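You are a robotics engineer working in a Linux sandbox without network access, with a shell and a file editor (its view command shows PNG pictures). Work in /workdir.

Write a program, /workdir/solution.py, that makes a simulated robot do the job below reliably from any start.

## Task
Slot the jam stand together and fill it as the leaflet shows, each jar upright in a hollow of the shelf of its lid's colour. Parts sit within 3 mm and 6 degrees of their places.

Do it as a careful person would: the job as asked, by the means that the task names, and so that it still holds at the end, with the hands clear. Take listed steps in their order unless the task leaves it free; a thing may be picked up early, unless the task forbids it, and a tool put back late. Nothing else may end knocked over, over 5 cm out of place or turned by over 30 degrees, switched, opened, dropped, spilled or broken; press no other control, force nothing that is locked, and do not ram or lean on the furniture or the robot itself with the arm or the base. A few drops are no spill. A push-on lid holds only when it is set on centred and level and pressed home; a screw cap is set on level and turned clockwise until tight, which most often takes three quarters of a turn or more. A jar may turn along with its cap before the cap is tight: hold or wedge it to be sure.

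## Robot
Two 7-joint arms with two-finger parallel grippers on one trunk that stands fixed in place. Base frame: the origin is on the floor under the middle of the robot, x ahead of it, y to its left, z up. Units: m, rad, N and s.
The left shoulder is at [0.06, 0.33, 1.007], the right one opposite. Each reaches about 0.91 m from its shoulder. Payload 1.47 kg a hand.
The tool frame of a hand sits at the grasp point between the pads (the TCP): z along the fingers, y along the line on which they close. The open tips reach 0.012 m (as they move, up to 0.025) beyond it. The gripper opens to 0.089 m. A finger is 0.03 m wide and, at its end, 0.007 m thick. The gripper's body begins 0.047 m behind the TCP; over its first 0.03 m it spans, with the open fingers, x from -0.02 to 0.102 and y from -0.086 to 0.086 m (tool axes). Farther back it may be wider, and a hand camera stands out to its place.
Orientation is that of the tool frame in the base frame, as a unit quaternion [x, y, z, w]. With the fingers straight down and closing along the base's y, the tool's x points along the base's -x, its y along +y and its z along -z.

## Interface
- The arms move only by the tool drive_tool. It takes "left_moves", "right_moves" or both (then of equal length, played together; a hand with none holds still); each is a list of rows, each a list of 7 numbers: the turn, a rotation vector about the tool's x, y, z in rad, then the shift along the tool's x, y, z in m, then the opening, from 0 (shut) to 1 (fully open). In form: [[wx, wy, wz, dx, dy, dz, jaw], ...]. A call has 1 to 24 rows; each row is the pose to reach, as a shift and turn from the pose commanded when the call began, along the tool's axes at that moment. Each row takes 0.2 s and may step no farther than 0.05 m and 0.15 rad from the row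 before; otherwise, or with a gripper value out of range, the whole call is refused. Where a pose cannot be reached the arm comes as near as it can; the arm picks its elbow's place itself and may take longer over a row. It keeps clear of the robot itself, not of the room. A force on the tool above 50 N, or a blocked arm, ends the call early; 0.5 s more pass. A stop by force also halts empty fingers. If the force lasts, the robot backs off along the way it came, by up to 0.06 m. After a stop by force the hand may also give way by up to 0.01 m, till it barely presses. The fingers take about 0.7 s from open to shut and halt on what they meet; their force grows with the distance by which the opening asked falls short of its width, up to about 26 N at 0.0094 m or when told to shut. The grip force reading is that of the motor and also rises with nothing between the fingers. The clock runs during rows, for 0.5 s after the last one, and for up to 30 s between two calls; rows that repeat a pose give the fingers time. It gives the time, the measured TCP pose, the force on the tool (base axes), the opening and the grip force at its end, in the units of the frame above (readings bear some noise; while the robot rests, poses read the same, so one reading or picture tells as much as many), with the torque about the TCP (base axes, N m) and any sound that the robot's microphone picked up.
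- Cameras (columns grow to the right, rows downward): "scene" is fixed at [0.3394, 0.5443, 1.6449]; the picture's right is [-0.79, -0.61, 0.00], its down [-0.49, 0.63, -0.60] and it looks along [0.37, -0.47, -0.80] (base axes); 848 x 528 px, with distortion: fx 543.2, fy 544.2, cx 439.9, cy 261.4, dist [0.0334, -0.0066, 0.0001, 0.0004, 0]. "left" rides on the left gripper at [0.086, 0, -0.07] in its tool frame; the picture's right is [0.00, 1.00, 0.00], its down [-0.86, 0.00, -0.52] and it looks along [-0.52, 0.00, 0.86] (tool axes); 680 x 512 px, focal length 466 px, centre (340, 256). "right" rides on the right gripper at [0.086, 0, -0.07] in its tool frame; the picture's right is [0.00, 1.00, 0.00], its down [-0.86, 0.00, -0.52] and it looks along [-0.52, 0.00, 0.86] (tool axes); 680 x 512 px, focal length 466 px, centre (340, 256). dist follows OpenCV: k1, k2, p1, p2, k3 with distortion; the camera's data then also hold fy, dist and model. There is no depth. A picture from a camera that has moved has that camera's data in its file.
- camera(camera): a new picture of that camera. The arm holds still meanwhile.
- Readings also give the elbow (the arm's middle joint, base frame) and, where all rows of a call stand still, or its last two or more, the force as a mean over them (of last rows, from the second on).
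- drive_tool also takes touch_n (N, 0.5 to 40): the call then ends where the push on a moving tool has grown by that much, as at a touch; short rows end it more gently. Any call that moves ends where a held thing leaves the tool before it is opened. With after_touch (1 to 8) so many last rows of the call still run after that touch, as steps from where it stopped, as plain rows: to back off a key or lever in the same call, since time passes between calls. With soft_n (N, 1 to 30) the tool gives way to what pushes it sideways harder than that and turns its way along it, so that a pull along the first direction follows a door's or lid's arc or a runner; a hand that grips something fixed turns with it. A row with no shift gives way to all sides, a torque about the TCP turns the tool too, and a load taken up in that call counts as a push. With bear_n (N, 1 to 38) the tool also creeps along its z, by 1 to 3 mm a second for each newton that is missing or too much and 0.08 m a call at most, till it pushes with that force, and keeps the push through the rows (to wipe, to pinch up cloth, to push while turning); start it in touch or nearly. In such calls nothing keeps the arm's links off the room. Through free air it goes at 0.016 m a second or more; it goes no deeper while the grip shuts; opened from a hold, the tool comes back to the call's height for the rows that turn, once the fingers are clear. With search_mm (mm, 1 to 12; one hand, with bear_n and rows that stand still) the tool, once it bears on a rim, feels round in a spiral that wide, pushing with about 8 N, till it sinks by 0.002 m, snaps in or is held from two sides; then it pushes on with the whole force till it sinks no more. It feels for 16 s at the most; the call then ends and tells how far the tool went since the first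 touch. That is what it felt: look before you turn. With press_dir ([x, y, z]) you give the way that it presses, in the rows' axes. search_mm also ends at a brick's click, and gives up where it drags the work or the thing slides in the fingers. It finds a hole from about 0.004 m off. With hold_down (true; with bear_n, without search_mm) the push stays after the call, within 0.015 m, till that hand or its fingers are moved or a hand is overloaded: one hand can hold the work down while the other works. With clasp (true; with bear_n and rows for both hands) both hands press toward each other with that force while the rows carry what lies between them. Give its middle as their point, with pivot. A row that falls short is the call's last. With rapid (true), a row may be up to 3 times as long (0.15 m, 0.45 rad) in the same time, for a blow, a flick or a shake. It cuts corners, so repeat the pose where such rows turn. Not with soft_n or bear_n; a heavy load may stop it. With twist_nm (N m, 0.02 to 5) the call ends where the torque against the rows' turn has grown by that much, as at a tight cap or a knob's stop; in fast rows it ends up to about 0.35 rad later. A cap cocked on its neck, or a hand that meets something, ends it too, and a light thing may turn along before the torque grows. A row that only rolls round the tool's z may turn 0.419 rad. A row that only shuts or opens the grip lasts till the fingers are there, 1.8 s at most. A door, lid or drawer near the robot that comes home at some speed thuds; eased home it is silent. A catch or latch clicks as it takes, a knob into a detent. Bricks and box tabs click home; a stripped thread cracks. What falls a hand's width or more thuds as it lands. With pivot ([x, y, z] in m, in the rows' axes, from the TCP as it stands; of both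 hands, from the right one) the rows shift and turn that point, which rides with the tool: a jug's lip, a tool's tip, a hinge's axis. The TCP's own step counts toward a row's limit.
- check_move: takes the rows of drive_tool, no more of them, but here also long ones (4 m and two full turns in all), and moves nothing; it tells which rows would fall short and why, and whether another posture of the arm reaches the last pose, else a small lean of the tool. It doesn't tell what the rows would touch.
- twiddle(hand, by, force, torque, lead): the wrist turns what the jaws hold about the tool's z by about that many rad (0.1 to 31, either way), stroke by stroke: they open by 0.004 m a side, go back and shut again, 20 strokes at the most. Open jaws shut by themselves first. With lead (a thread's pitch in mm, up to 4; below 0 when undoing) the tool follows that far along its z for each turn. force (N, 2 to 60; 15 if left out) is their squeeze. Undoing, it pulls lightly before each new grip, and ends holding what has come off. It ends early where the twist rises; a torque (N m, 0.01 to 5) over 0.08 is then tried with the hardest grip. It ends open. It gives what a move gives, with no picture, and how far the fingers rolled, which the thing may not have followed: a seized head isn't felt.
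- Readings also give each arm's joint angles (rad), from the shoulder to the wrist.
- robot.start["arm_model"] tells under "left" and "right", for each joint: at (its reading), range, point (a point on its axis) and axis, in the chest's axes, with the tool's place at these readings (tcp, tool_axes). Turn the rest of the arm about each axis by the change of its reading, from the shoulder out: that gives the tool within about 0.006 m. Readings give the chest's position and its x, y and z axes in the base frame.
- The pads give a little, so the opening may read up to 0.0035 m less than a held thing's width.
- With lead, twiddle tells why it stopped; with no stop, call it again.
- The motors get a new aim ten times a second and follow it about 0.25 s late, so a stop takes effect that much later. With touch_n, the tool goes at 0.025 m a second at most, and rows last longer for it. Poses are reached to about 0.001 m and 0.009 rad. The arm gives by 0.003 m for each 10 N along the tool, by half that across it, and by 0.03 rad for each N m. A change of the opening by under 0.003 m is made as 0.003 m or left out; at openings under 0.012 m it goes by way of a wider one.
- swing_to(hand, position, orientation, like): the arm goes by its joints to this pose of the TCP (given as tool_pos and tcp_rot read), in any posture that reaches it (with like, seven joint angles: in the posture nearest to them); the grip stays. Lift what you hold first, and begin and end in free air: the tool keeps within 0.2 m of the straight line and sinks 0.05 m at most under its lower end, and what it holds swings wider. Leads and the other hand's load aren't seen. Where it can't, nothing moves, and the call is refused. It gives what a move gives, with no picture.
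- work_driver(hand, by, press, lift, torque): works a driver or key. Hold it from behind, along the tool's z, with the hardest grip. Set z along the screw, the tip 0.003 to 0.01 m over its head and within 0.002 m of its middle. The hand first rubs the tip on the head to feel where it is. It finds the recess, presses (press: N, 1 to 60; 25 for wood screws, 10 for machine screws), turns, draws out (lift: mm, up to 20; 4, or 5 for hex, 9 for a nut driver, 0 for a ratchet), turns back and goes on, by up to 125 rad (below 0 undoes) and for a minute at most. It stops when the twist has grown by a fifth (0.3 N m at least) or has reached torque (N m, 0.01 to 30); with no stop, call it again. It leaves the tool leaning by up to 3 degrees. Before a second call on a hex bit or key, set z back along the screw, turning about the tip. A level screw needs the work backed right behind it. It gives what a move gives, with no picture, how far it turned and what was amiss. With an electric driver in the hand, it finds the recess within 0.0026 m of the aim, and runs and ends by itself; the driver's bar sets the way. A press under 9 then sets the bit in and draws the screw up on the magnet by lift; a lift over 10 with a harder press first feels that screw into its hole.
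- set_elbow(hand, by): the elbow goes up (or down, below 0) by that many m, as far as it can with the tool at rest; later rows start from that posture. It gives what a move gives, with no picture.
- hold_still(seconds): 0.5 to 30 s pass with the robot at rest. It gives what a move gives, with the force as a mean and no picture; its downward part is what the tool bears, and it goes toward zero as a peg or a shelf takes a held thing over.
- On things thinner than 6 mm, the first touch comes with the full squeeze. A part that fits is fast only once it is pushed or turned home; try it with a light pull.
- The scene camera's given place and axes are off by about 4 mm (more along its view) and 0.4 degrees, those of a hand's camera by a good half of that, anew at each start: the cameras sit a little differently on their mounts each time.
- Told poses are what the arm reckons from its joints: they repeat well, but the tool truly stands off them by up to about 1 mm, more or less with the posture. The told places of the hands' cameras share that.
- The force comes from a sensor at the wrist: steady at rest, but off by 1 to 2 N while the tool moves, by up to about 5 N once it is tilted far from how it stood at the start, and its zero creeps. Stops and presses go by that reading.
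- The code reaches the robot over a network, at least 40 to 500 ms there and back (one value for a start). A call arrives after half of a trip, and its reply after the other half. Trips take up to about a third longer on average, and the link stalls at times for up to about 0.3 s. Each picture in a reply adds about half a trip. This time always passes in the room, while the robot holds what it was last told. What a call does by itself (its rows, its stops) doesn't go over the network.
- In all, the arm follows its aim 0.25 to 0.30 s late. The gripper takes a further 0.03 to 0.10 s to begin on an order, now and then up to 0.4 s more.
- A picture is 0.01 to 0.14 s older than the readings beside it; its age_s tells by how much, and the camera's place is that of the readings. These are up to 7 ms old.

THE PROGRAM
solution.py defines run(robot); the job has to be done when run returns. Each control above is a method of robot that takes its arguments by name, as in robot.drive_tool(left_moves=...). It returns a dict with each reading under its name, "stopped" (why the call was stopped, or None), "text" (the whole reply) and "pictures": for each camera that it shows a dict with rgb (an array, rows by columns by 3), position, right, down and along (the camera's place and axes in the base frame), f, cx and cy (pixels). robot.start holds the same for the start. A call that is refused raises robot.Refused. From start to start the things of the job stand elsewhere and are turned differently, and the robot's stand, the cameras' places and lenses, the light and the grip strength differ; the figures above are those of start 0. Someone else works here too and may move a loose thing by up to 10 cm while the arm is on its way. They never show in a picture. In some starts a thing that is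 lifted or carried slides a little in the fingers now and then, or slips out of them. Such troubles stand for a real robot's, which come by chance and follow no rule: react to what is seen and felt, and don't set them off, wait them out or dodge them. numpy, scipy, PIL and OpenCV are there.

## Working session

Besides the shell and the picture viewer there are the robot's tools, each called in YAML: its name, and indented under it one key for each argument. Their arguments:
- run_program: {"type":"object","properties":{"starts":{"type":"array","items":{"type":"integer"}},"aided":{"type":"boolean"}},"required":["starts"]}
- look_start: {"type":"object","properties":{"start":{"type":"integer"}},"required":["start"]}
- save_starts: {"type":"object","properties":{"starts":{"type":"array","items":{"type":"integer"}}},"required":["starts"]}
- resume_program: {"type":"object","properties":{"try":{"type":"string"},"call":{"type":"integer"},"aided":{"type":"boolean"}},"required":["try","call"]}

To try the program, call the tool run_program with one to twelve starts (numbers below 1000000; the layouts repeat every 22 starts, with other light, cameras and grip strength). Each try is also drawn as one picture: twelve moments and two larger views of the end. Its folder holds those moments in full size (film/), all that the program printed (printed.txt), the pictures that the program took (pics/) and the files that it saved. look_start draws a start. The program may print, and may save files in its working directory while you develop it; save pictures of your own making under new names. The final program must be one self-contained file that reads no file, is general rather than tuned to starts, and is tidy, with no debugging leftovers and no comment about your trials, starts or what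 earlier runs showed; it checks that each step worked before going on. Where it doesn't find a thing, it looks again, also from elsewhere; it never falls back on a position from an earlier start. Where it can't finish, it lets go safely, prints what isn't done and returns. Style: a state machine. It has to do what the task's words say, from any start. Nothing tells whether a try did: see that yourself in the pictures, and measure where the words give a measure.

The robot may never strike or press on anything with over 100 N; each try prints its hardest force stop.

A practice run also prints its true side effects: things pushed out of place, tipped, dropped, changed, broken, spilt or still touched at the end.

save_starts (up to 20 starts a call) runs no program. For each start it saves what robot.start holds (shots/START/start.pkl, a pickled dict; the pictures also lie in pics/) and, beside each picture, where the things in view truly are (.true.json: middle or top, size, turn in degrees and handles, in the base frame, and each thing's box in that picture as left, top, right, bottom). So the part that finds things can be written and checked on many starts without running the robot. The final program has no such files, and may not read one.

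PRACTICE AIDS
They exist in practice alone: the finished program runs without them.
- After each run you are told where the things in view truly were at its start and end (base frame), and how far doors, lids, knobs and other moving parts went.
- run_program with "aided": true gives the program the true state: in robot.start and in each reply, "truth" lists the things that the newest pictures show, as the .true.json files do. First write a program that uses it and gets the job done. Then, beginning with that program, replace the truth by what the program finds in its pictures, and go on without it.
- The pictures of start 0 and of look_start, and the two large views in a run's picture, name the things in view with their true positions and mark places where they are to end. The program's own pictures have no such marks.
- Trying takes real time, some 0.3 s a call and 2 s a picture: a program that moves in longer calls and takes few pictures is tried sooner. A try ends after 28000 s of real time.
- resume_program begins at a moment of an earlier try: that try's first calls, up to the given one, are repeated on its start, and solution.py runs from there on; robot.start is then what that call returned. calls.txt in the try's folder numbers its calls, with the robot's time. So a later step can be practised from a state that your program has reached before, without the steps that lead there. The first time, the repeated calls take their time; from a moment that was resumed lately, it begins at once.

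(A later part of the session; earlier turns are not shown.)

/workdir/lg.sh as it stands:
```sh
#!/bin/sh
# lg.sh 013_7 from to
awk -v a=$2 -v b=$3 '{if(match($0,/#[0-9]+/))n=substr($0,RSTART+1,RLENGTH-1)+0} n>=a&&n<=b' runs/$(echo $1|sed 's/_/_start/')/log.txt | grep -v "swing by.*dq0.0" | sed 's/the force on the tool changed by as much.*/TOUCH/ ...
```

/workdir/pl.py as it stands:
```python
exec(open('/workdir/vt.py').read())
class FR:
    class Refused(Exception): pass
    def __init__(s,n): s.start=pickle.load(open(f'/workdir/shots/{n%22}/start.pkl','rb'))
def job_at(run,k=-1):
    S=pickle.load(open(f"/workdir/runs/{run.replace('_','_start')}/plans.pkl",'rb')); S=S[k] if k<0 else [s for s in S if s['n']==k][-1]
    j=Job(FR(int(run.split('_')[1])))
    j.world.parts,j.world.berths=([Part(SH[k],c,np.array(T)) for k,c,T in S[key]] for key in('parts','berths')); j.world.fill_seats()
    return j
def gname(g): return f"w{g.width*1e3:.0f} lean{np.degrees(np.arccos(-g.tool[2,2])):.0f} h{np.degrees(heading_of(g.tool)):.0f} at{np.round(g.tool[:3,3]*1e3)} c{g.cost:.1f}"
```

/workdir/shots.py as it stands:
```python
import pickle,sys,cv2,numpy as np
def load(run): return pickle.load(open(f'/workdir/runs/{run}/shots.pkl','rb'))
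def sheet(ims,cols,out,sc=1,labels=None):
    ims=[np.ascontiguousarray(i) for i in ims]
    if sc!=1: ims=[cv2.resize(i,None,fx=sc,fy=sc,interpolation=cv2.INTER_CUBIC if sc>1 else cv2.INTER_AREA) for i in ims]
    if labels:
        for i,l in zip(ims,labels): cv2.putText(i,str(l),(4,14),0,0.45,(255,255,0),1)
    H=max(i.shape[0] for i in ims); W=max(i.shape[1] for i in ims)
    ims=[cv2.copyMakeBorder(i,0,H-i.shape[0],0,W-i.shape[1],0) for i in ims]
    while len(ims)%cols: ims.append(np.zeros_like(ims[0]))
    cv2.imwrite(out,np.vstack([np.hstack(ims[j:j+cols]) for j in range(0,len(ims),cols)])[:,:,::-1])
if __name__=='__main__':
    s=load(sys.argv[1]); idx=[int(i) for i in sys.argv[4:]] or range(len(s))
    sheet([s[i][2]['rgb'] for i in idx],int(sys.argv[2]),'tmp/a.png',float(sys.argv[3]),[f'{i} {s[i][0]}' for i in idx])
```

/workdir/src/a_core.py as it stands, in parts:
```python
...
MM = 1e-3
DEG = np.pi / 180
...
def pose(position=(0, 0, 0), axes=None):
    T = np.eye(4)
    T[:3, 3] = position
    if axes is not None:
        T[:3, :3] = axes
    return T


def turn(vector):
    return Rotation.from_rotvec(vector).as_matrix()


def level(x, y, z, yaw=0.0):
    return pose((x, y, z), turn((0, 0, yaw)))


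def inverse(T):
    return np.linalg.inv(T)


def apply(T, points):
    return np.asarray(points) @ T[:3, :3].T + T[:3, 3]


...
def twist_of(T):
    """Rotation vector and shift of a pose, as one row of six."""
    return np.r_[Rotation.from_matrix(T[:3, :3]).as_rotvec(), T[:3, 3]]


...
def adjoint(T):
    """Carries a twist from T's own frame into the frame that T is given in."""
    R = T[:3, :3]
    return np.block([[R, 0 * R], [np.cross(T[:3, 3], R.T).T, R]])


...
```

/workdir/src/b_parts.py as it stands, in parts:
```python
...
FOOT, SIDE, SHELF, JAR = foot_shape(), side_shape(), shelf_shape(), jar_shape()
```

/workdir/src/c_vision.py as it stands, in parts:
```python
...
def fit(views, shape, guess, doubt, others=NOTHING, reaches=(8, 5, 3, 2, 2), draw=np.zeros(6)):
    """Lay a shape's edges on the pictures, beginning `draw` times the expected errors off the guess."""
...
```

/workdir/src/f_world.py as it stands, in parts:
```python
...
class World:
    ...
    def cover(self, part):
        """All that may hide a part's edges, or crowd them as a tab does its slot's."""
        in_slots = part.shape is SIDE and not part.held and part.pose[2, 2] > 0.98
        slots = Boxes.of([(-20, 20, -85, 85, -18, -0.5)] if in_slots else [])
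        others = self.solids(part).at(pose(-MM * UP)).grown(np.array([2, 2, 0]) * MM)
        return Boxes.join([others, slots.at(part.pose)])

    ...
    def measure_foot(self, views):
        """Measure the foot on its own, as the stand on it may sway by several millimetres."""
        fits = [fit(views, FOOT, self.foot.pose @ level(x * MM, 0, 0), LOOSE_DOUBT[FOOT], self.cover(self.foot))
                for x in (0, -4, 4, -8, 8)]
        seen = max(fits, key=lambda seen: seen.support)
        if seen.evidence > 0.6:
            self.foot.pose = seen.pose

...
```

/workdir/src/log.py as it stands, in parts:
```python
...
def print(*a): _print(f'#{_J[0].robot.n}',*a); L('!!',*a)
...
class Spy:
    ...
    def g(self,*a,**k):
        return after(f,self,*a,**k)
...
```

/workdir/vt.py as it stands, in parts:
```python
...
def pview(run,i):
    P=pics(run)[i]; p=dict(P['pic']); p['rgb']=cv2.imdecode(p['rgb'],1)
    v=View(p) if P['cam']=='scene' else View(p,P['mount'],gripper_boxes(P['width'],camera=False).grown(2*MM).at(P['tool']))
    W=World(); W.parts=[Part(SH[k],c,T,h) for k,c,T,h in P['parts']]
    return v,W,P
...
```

View /workdir/tmp/a.png

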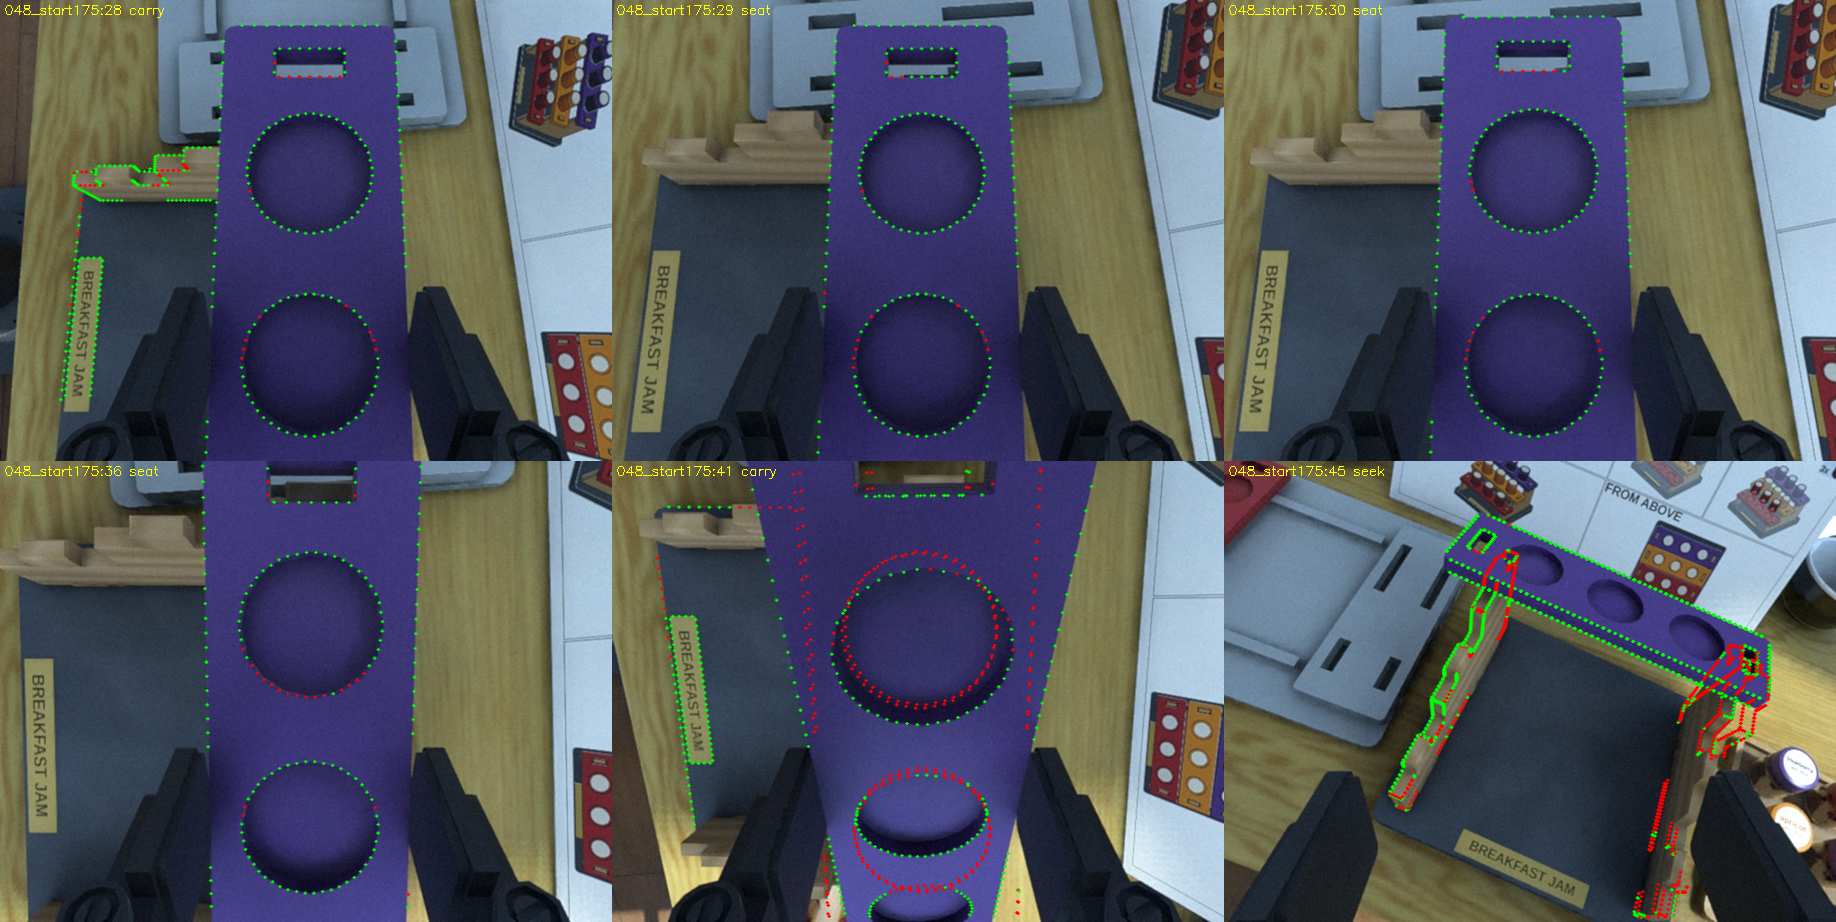

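```bash
cd /workdir && sed -n 60,80p vt.py; cat > tmp/s175.py <<'E'
exec(open('/workdir/pl.py').read())
for i in (20,25,28,29,30,31,33,36):
    v,W,m=pview('048_175',i); F=W.foot; f0=F.pose.copy()
    W.measure_foot([v]); out=[]
    for s in [p for p in W.parts if p.shape is SIDE and abs(apply(inverse(f0),p.pose[:3,3])[0])<.11]:
        was=apply(inverse(f0),apply(s.pose,(0,.061,.105)))
        x=np.sign(was[0])*.096; g=F.pose@level(x,0,0)
        r=max((fit([v],SIDE,g@pose(axes=turn((0,a*DEG,0))),adjoint(pose(axes=g[:3,:3]))@np.diag([.1*DEG,2*DEG,.2*DEG,.7*MM,.5*MM,.3*MM]),W.cover(s),(4,3,2,2)) for a in(0,-1,1,-2,2,-3,3)),key=lambda r:r.support)
        out.append(f"was{was*1e3} now{apply(inverse(F.pose),apply(r.pose,(0,.061,.105)))*1e3} n{r.count} s{r.support:.2f}")
    print(i,twist_of(inverse(f0)@F.pose)[2:]*1e3,*out,sep='\n    ')
E
python3 tmp/s175.py
```

```text
_pc={}
def pics(run):
    if run not in _pc: _pc[run]=pickle.load(open(glob.glob(f'/workdir/runs/{run}/pics.pkl')[0],'rb'))
    return _pc[run]
def pview(run,i):
    P=pics(run)[i]; p=dict(P['pic']); p['rgb']=cv2.imdecode(p['rgb'],1)
    v=View(p) if P['cam']=='scene' else View(p,P['mount'],gripper_boxes(P['width'],camera=False).grown(2*MM).at(P['tool']))
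    W=World(); W.parts=[Part(SH[k],c,T,h) for k,c,T,h in P['parts']]
    return v,W,P
def pdraw(run,i,sc=1):
    v,W,P=pview(run,i); im=cv2.resize(v.rgb.astype(np.uint8),None,fx=sc,fy=sc,interpolation=cv2.INTER_CUBIC)
    for k,g,T in P['fits']:
        c=[p for p in W.parts if p.shape is SH[k]]
        if c: im=draw(v,SH[k],T,im,sc,W.model(min(c,key=lambda p:gap(p.pose,g)[0]))[1])
    return imTraceback (most recent call last):
  File "/workdir/tmp/s175.py", line 3, in <module>
    v,W,m=pview('048_175',i); F=W.foot; f0=F.pose.copy()
          ~~~~~^^^^^^^^^^^^^
  File "<string>", line 65, in pview
  File "<string>", line 62, in pics
IndexError: list index out of range
```

```bash
cd /workdir && sh lg.sh 048_154 44 175 | grep -E "==|!!|^[A-Z]|fit |T5|T8|T14|off" | cut -c1-125 | sed 's/   */ /g' | head -64
```

```text
 #45 t106 l swing by[-88.6 -166.7 77.9] dq2.6 off0.1 
 #46 t108 r swing by[122.7 423.9 70.3] dq1.2 off0.0 
 fit side n249 s0.93 d[0.7 -16.8 -2.5 1.4 0.5 -0.6]
 #48 t111 r n1 T5 at[475.9 -140.5 1191.1] err[0.3 0.1 0.3] F[-0.2 -0.5 0.8] w68.8 
 fit side n208 s0.93 d[-2.0 -0.0 -2.6 -0.1 -0.0 -0.2]
 #50 t116 r n1 T5 at[513.6 -109.2 1141.4] err[-0.1 -0.2 0.5] F[0.3 -0.8 0.6] w68.8 
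 #54 t125 l swing by[-197.1 574.3 -105.2] dq2.2 off0.0 
CARRY #57 t135
 fit side n152 s0.48 d[-3.8 0.4 -0.2 0.0 -0.4 -0.4]
 fit side n153 s0.50 d[-6.8 0.7 3.0 1.0 -0.7 -0.1]
 fit side n162 s0.89 d[-2.2 -80.3 0.0 6.6 -0.2 -0.0]
!! CARRY: the side has slid in the fingers
RECOVER #60 t140
CARRY #60 t140
 fit foot n110 s0.97 d[0.1 0.2 -0.3 -1.5 2.6 -0.3]
GAUGE #63 t145
 #64 t148 l swing by[444.0 -487.7 -50.8] dq1.3 off0.0 
 fit foot n289 s0.93 d[-0.4 -0.6 -5.9 0.0 1.8 0.4]
 fit side n287 s0.85 d[-0.2 -58.7 0.2 6.4 -0.0 0.2]
SEAT #67 t150
 #69 t156 l swing by[-443.1 487.2 50.6] dq1.3 off0.0 
 #76 t168 r n2 T5 at[824.6 -29.7 874.2] home[0.7 -0.5 16.7] F[0.6 -1.1 1.0] w60.8 TOUCH
 #82 t175 r n2 T5 at[824.3 -29.2 874.0] home[0.4 0.0 16.5] F[1.0 -0.4 1.2] w60.8 TOUCH
 #88 t182 r n2 T5 at[825.7 -30.0 874.2] home[1.8 -0.8 16.7] F[0.9 -1.0 1.0] w60.8 TOUCH
 #94 t189 r n2 T5 at[824.4 -28.2 874.4] home[0.5 1.0 16.9] F[0.9 -0.7 1.0] w60.8 TOUCH
 #100 t196 r n2 T5 at[824.0 -29.4 874.3] home[0.1 -0.2 16.8] F[0.4 -0.9 1.2] w60.8 TOUCH
 #106 t203 r n2 T5 at[825.0 -30.5 874.0] home[1.1 -1.3 16.5] F[0.4 -0.4 0.8] w60.8 TOUCH
 #112 t210 r n2 T5 at[825.9 -29.6 874.0] home[2.0 -0.4 16.5] F[0.7 -1.0 0.8] w60.8 TOUCH
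 #118 t217 r n2 T5 at[826.3 -27.8 873.7] home[2.4 1.4 16.2] F[0.5 -1.1 1.1] w60.8 TOUCH
 #124 t224 r n2 T5 at[823.2 -27.4 873.5] home[-0.7 1.8 16.0] F[0.0 -0.1 1.2] w60.8 TOUCH
 #130 t232 r n2 T5 at[822.2 -28.8 873.3] home[-1.7 0.4 15.8] F[-0.3 -0.6 0.9] w60.8 TOUCH
 #136 t239 r n2 T5 at[824.3 -31.1 872.8] home[0.4 -1.9 15.3] F[0.3 -0.7 1.1] w60.8 TOUCH
 #142 t246 r n2 T5 at[825.0 -30.5 872.2] home[1.1 -1.3 14.7] F[0.2 -0.3 1.1] w60.8 TOUCH
!! SEAT: the side does not go in
RECOVER #143 t247
CARRY #143 t247
 fit foot n100 s0.66 d[-0.1 0.2 2.9 0.1 -0.0 -0.3]
GAUGE #146 t252
 #147 t256 l swing by[334.4 -501.1 -50.6] dq1.8 off0.2 
 fit foot n260 s0.88 d[-0.4 -1.3 -7.8 0.3 0.8 0.7]
 fit side n122 s0.73 d[1.0 254.3 -0.1 -21.8 0.1 -1.8]
 fit side n122 s0.71 d[1.1 255.1 -0.1 -21.8 0.1 1.1]
 fit side n122 s0.71 d[1.0 254.2 -0.1 -21.8 0.1 4.1]
 fit side n122 s0.78 d[1.0 252.1 -0.1 -21.6 0.1 8.2]
 fit side n120 s0.37 d[0.1 18.2 -0.0 0.9 -0.0 6.8]
 fit side n104 s0.33 d[0.2 53.3 -0.0 -7.5 0.0 0.5]
 fit side n105 s0.31 d[0.2 39.0 -0.0 -6.9 0.0 4.0]
 fit side n103 s0.25 d[-0.1 -13.4 0.0 -5.3 0.0 4.5]
SEAT #150 t258
 #152 t267 l swing by[-335.1 500.1 50.0] dq1.8 off0.0 
 #159 t279 r n2 T5 at[823.6 -28.0 861.6] home[0.5 0.9 5.5] F[0.4 0.6 -0.2] w60.8 TOUCH
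 #160 t282 r n2 T8 at[823.9 -28.4 856.3] home[0.8 0.5 0.2] F[0.2 -0.4 0.9] w60.8 TOUCH
RELEASE #160 t282
CHECK #163 t287
 fit foot n0 s0.00 d[0.0 0.0 -0.0 0.0 0.0 0.0]
!! CHECK: the stand is not where it was
RECOVER #166 t292
SEEK #168 t295
 #175 t314 r swing by[66.7 86.4 0.1] dq2.5 off0.4 
```

```bash
cd /workdir && sed -i "s/'048_175'/'048_start175'/" tmp/s175.py && python3 tmp/s175.py; for r in 048_154 042_132 040_110 036_88 028_66 027_44; do echo $r; sh lg.sh $r 0 300 | grep -E "== side|^!!" | cut -c1-170; done
```

```text
20
    [-1.62 -0.78 -0.96  0.06]
    was[ 97.15  60.85 105.95] now[ 96.  61. 105.] n0 s0.00
25
    [0. 0. 0. 0.]
    was[ 97.15  60.85 105.95] now[ 96.  61. 105.] n0 s0.00
    was[-96.57  61.06 105.25] now[-96.  61. 105.] n0 s0.00
28
    [-2.16  0.41  0.15 -0.04]
    was[ 97.15  60.85 105.95] now[ 96.  61. 105.] n0 s0.00
    was[-96.57  61.06 105.25] now[-97.17  60.87 104.98] n125 s0.73
29
    [-0.01 -0.39 -0.22 -0.04]
    was[ 97.15  60.85 105.95] now[ 96.  61. 105.] n0 s0.00
    was[-96.65  61.05 105.24] now[-96.42  61.26 104.92] n114 s0.68
30
    [-0.37 -0.5  -0.12 -0.06]
    was[ 97.15  60.85 105.95] now[ 96.  61. 105.] n0 s0.00
    was[-96.65  61.05 105.24] now[-97.74  61.06 104.96] n142 s0.71
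31
    [-1.19 -0.24 -0.24 -0.04]
    was[ 97.15  60.85 105.95] now[ 96.  61. 105.] n0 s0.00
    was[-96.65  61.05 105.24] now[-98.37  61.07 104.96] n139 s0.78
33
    [ 0.03 -0.34 -0.27  0.01]
    was[ 97.15  60.85 105.95] now[ 96.  61. 105.] n0 s0.00
    was[-96.65  61.05 105.24] now[-98.89  61.23 104.89] n151 s0.78
36
    [ 0.16 -0.45 -0.14 -0.02]
    was[ 97.15  60.85 105.95] now[ 96.  61. 105.] n0 s0.00
    was[-96.65  61.05 105.24] now[-100.34   61.02  104.86] n130 s0.73
048_154
  == side left cost 4.0 lean 30 at[-0.0 -33.2 46.6] w9 from[708.7 118.4 768.4] to[613.9 -71.0 1135.4] PASS lean 45 at[-22.6 61.0 85.9]
!! CARRY: the side has slid in the fingers
!! SEAT: the side does not go in
!! CHECK: the stand is not where it was
  == side left cost 1.0 lean 0 at[0.0 8.0 58.8] w9 from[715.4 162.7 768.2] to[647.2 -50.6 769.9] 
!! SEAT: the side does not go in
042_132
  == side left cost 4.0 lean 30 at[-0.0 -33.2 46.6] w9 from[708.6 119.6 768.5] to[613.9 -70.5 1135.4] PASS lean 45 at[-22.6 61.0 85.9]
!! SEAT: the side has slid in the fingers
!! CHECK: the stand is not where it was
  == side left cost 1.0 lean 0 at[0.0 8.0 58.8] w9 from[715.8 163.0 768.5] to[647.2 -49.7 769.8] 
!! CARRY: the side has slid in the fingers
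!! CHECK: the side is not where it was put
!! press [('1.9', 'side', 1)]
!! press [('1.9', 'side', 1)]
!! press [('1.9', 'side', 1)]
  == side right cost 0.5 lean 15 at[-0.0 3.7 48.2] w9 from[647.5 -49.7 779.9] to[647.5 -49.5 769.8] 
!! press [('1.9', 'side', 1)]
!! press [('1.9', 'side', 1)]
!! press [('1.9', 'side', 1)]
!! slide [5.9]
!! slide [3.2]
040_110
  == side right cost 3.6 lean 60 at[-0.0 -74.3 32.5] w9 from[707.8 119.9 768.5] to[833.0 -97.2 770.0] 
!! slide [12.1]
!! CARRY: the side has slid in the fingers
  == side left cost 1.0 lean 0 at[0.0 8.0 58.8] w9 from[715.0 162.8 768.5] to[646.3 -49.7 770.9] 
!! slide [12.2]
!! CARRY: the side has slid in the fingers
!! SEAT: the side has slid in the fingers
!! SEAT: the side has slid in the fingers
!! SEAT: the side has slid in the fingers
!! SEAT: the side has slid in the fingers
!! SEAT: the side has slid in the fingers
  == side right cost 1.2 lean 45 at[-0.0 -36.6 43.9] w9 from[715.4 163.9 768.3] to[646.7 -49.9 770.1] 
!! Not done: still to be put in: purple shelf, orange shelf, red shelf, purple jar, purple jar, purple jar, orange jar, orange jar, orange jar, red jar, red jar, red jar
!! t 477.6 MB 505
036_88
  == side right cost 3.7 lean 60 at[-0.0 -74.3 32.5] w9 from[710.5 119.1 768.6] to[833.4 -97.1 770.0] 
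  == side left cost 1.0 lean 0 at[0.0 8.0 58.8] w9 from[717.1 163.5 768.2] to[648.7 -49.1 769.1] 
!! CARRY: the part left the fingers
!! press [('1.7', 'orange shelf', -3)]
028_66
  == side right cost 3.7 lean 60 at[-0.0 -74.3 32.5] w9 from[707.8 118.8 768.4] to[833.1 -97.3 770.0] 
!! CARRY: the arm fell short
!! CARRY: the arm fell short
  == side right cost 3.6 lean 60 at[-0.0 -74.3 32.5] w9 from[714.5 162.9 768.3] to[833.1 -97.3 770.0] 
  == side right cost 0.7 lean 45 at[-0.0 -3.6 43.9] w9 from[708.2 118.5 767.5] to[646.6 -50.3 770.4] 
!! CHECK: the stand is not where it was
!! GRASP: the part left the fingers
027_44
  == side right cost 3.7 lean 60 at[-0.0 -74.3 32.5] w9 from[714.8 162.9 768.7] to[833.7 -96.7 770.0] 
  == side right cost 0.7 lean 45 at[-0.0 -3.6 43.9] w9 from[708.3 119.6 768.6] to[647.2 -49.6 770.2] 
!! press [('1.8', 'orange shelf', -3)]
!! press [('2.0', 'purple shelf', -1)]
!! press [('1.5', 'purple shelf', -1)]
```

```bash
cd /workdir; (sh lg.sh 048_154 50 80; sh lg.sh 048_154 143 162) | grep -v "fit side n1[02]" | cut -c1-135 | sed 's/   */ /g'
```

```text
 #50 t116 r n1 T5 at[513.6 -109.2 1141.4] err[-0.1 -0.2 0.5] F[0.3 -0.8 0.6] w68.8 
 #51 t117 r n2 at[513.5 -109.2 1140.6] err[-0.2 -0.2 -0.3] F[0.2 -0.5 0.6] w60.8 
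 #52 t118 l n2 at[587.4 -42.9 1177.6] err[0.0 -0.2 0.1] F[0.2 0.1 -0.1] w20.4 
 #53 t121 l n1 at[527.2 5.7 1255.5] err[0.4 -0.1 -0.0] F[0.3 0.3 0.1] w20.4 
 #54 t125 l swing by[-197.1 574.3 -105.2] dq2.2 off0.0 
 #55 REFUSED swing_to it found no way there; nothing moved
 #57 t135 r n20 at[807.0 -39.5 1100.0] err[-0.2 0.5 0.0] F[0.2 -0.4 0.1] w60.8 [0.6 0.9 -0.2 0.7 -0.4 1.0 -2.3]
CARRY #57 t135
 #58 t139 r n17 at[705.8 -72.6 955.3] err[-0.2 -0.2 -0.6] F[0.3 -0.5 -0.2] w60.8 [0.8 0.5 -0.4 1.7 -0.8 0.5 -1.8]
 #60 pic 15 right
 fit side n152 s0.48 d[-3.8 0.4 -0.2 0.0 -0.4 -0.4]
 fit side n153 s0.50 d[-6.8 0.7 3.0 1.0 -0.7 -0.1]
 fit side n162 s0.89 d[-2.2 -80.3 0.0 6.6 -0.2 -0.0]
!! CARRY: the side has slid in the fingers
RECOVER #60 t140
CARRY #60 t140
 #61 t143 r n5 at[705.8 -72.3 955.9] err[-0.2 0.1 0.0] F[0.1 -0.6 -0.2] w60.8 
 #63 pic 16 right
 fit foot n110 s0.97 d[0.1 0.2 -0.3 -1.5 2.6 -0.3]
GAUGE #63 t145
 #64 t148 l swing by[444.0 -487.7 -50.8] dq1.3 off0.0 
 #65 t150 l n5 at[774.2 92.7 1090.4] err[0.0 -0.1 0.2] F[0.1 0.3 -0.2] w88.8 
 #66 pic 17 left
 fit foot n289 s0.93 d[-0.4 -0.6 -5.9 0.0 1.8 0.4]
 fit side n287 s0.85 d[-0.2 -58.7 0.2 6.4 -0.0 0.2]
 #67 pic 18 right
SEAT #67 t150
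 #68 t152 l n1 at[774.3 92.4 1099.4] home[-49.6 121.6 241.9] F[0.0 0.2 -0.2] w88.8 
 #69 t156 l swing by[-443.1 487.2 50.6] dq1.3 off0.0 
 #70 t158 l n5 at[330.0 580.2 1150.3] home[-493.9 609.4 292.8] F[-0.2 0.2 -0.2] w88.8 
 #71 t162 r n14 at[824.3 -29.2 882.1] home[0.4 0.0 24.6] F[0.2 -0.6 -0.2] w60.8 [0.5 1.1 -0.2 0.9 -0.5 0.7 -2.1]
 #72 t164 r n1 T3 at[823.7 -29.3 874.3] home[-0.2 -0.1 16.8] F[0.0 -0.8 1.6] w60.8 
 #73 pic 19 right
 #74 t165 r n1 at[823.6 -29.3 874.3] home[-0.3 -0.1 16.8] F[-0.1 -1.1 3.4] w60.8 
 #75 t166 r n2 T3 at[824.2 -29.5 874.2] home[0.3 -0.3 16.7] F[0.7 -1.0 1.6] w60.8 TOUCH
 #76 t168 r n2 T5 at[824.6 -29.7 874.2] home[0.7 -0.5 16.7] F[0.6 -1.1 1.0] w60.8 TOUCH
 #77 t169 r n1 at[823.4 -29.1 874.8] home[-0.5 0.1 17.3] F[0.5 -0.8 0.5] w60.8 
 #78 t170 r n1 T3 at[823.5 -29.2 874.9] home[-0.4 0.0 17.4] F[0.3 -0.8 0.3] w60.8 
 #79 pic 20 right
 #80 t172 r n1 at[823.4 -28.9 874.6] home[-0.5 0.3 17.1] F[0.3 -0.2 1.4] w60.8 
 #143 t247 r n1 at[825.0 -31.5 872.4] home[1.1 -2.3 14.9] F[0.3 -0.6 -0.5] w60.8 
!! SEAT: the side does not go in
RECOVER #143 t247
CARRY #143 t247
 #144 t251 r n13 at[744.3 -109.7 918.0] err[0.4 -0.5 0.5] F[0.4 -0.6 -0.8] w60.8 [0.6 0.6 -0.2 1.6 -0.7 0.4 -1.9]
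 #146 pic 31 right
 fit foot n100 s0.66 d[-0.1 0.2 2.9 0.1 -0.0 -0.3]
GAUGE #146 t252
 #147 t256 l swing by[334.4 -501.1 -50.6] dq1.8 off0.2 
 #148 t258 l n8 at[664.0 78.9 1036.1] err[-0.2 -0.3 -0.1] F[-0.1 0.4 -0.2] w88.8 
 #149 pic 32 left
 fit foot n260 s0.88 d[-0.4 -1.3 -7.8 0.3 0.8 0.7]
 #150 pic 33 right
SEAT #150 t258
 #151 t264 l n3 at[664.3 79.7 1099.9] home[-158.8 108.6 243.8] F[-0.1 0.5 -0.6] w88.8 
 #152 t267 l swing by[-335.1 500.1 50.0] dq1.8 off0.0 
 #153 t269 l n5 at[330.0 580.4 1150.0] home[-493.1 609.3 293.9] F[0.0 0.5 -0.5] w88.8 
 #154 t273 r n13 at[823.2 -28.4 880.5] home[0.1 0.5 24.4] F[-0.1 -0.8 -0.2] w60.8 [0.7 1.0 -0.4 1.1 -0.8 0.4 -1.7]
 #155 t274 r n1 T3 at[823.1 -28.8 871.8] home[-0.0 0.1 15.7] F[0.1 -0.6 -0.5] w60.8 
 #156 pic 34 right
 #157 t276 r n1 at[823.5 -29.0 870.9] home[0.4 -0.1 14.8] F[0.3 -1.0 0.0] w60.8 
 #158 t277 r n2 T3 at[823.3 -28.7 865.2] home[0.2 0.2 9.1] F[-0.1 -0.5 -1.0] w60.8 TOUCH
 #159 t279 r n2 T5 at[823.6 -28.0 861.6] home[0.5 0.9 5.5] F[0.4 0.6 -0.2] w60.8 TOUCH
 #160 t282 r n2 T8 at[823.9 -28.4 856.3] home[0.8 0.5 0.2] F[0.2 -0.4 0.9] w60.8 TOUCH
RELEASE #160 t282
 #161 t283 r n2 at[824.1 -28.4 855.5] home[1.0 0.5 -0.6] F[0.1 -0.7 0.7] w69.2 
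 #162 t285 r n1 at[824.5 -29.4 875.9] home[1.4 -0.5 19.8] F[0.4 -1.0 0.3] w69.2 
```

```bash
cd /workdir && cat build.sh && ./build.sh && wc -l solution.py src/*.py && grep -n -i -E "truth|pickle|DROPS" solution.py | head; awk 'length>120' solution.py | wc -l; ls old | tail -5; ls runs | tail -5
```

```text
#!/bin/sh
# build.sh [dev [STOP_AFTER [DROPS e.g. 1,2]]]
cd /workdir; cat src/[a-z]_*.py > solution.py
if [ "$1" = dev ]; then cat src/log.py >> solution.py; echo "STOP_AFTER=${2:-0}; DROPS=[${3}]" >> solution.py; fi
python3 -m py_compile solution.py && wc -l solution.py
2134 solution.py
  2134 solution.py
   291 src/a_core.py
   152 src/b_parts.py
   265 src/c_vision.py
   247 src/d_plan.py
    34 src/dev.py
   170 src/e_arm.py
   372 src/f_world.py
   637 src/g_job.py
   103 src/log.py
    74 src/t1.py
     8 src/t2.py
    31 src/t3.py
    38 src/t4.py
  4556 total
1934:    def slid_fits(self, view, freedom, drops=(0, 3, 6, 10, 15, 20, 25, 30)):
1939:                      reaches=(14, 8, 5, 3, 2, 2)) for drop in drops)
0
src_037
src_043
src_044
src_046
src_048
048_start166
048_start169
048_start172
048_start174
048_start175
```

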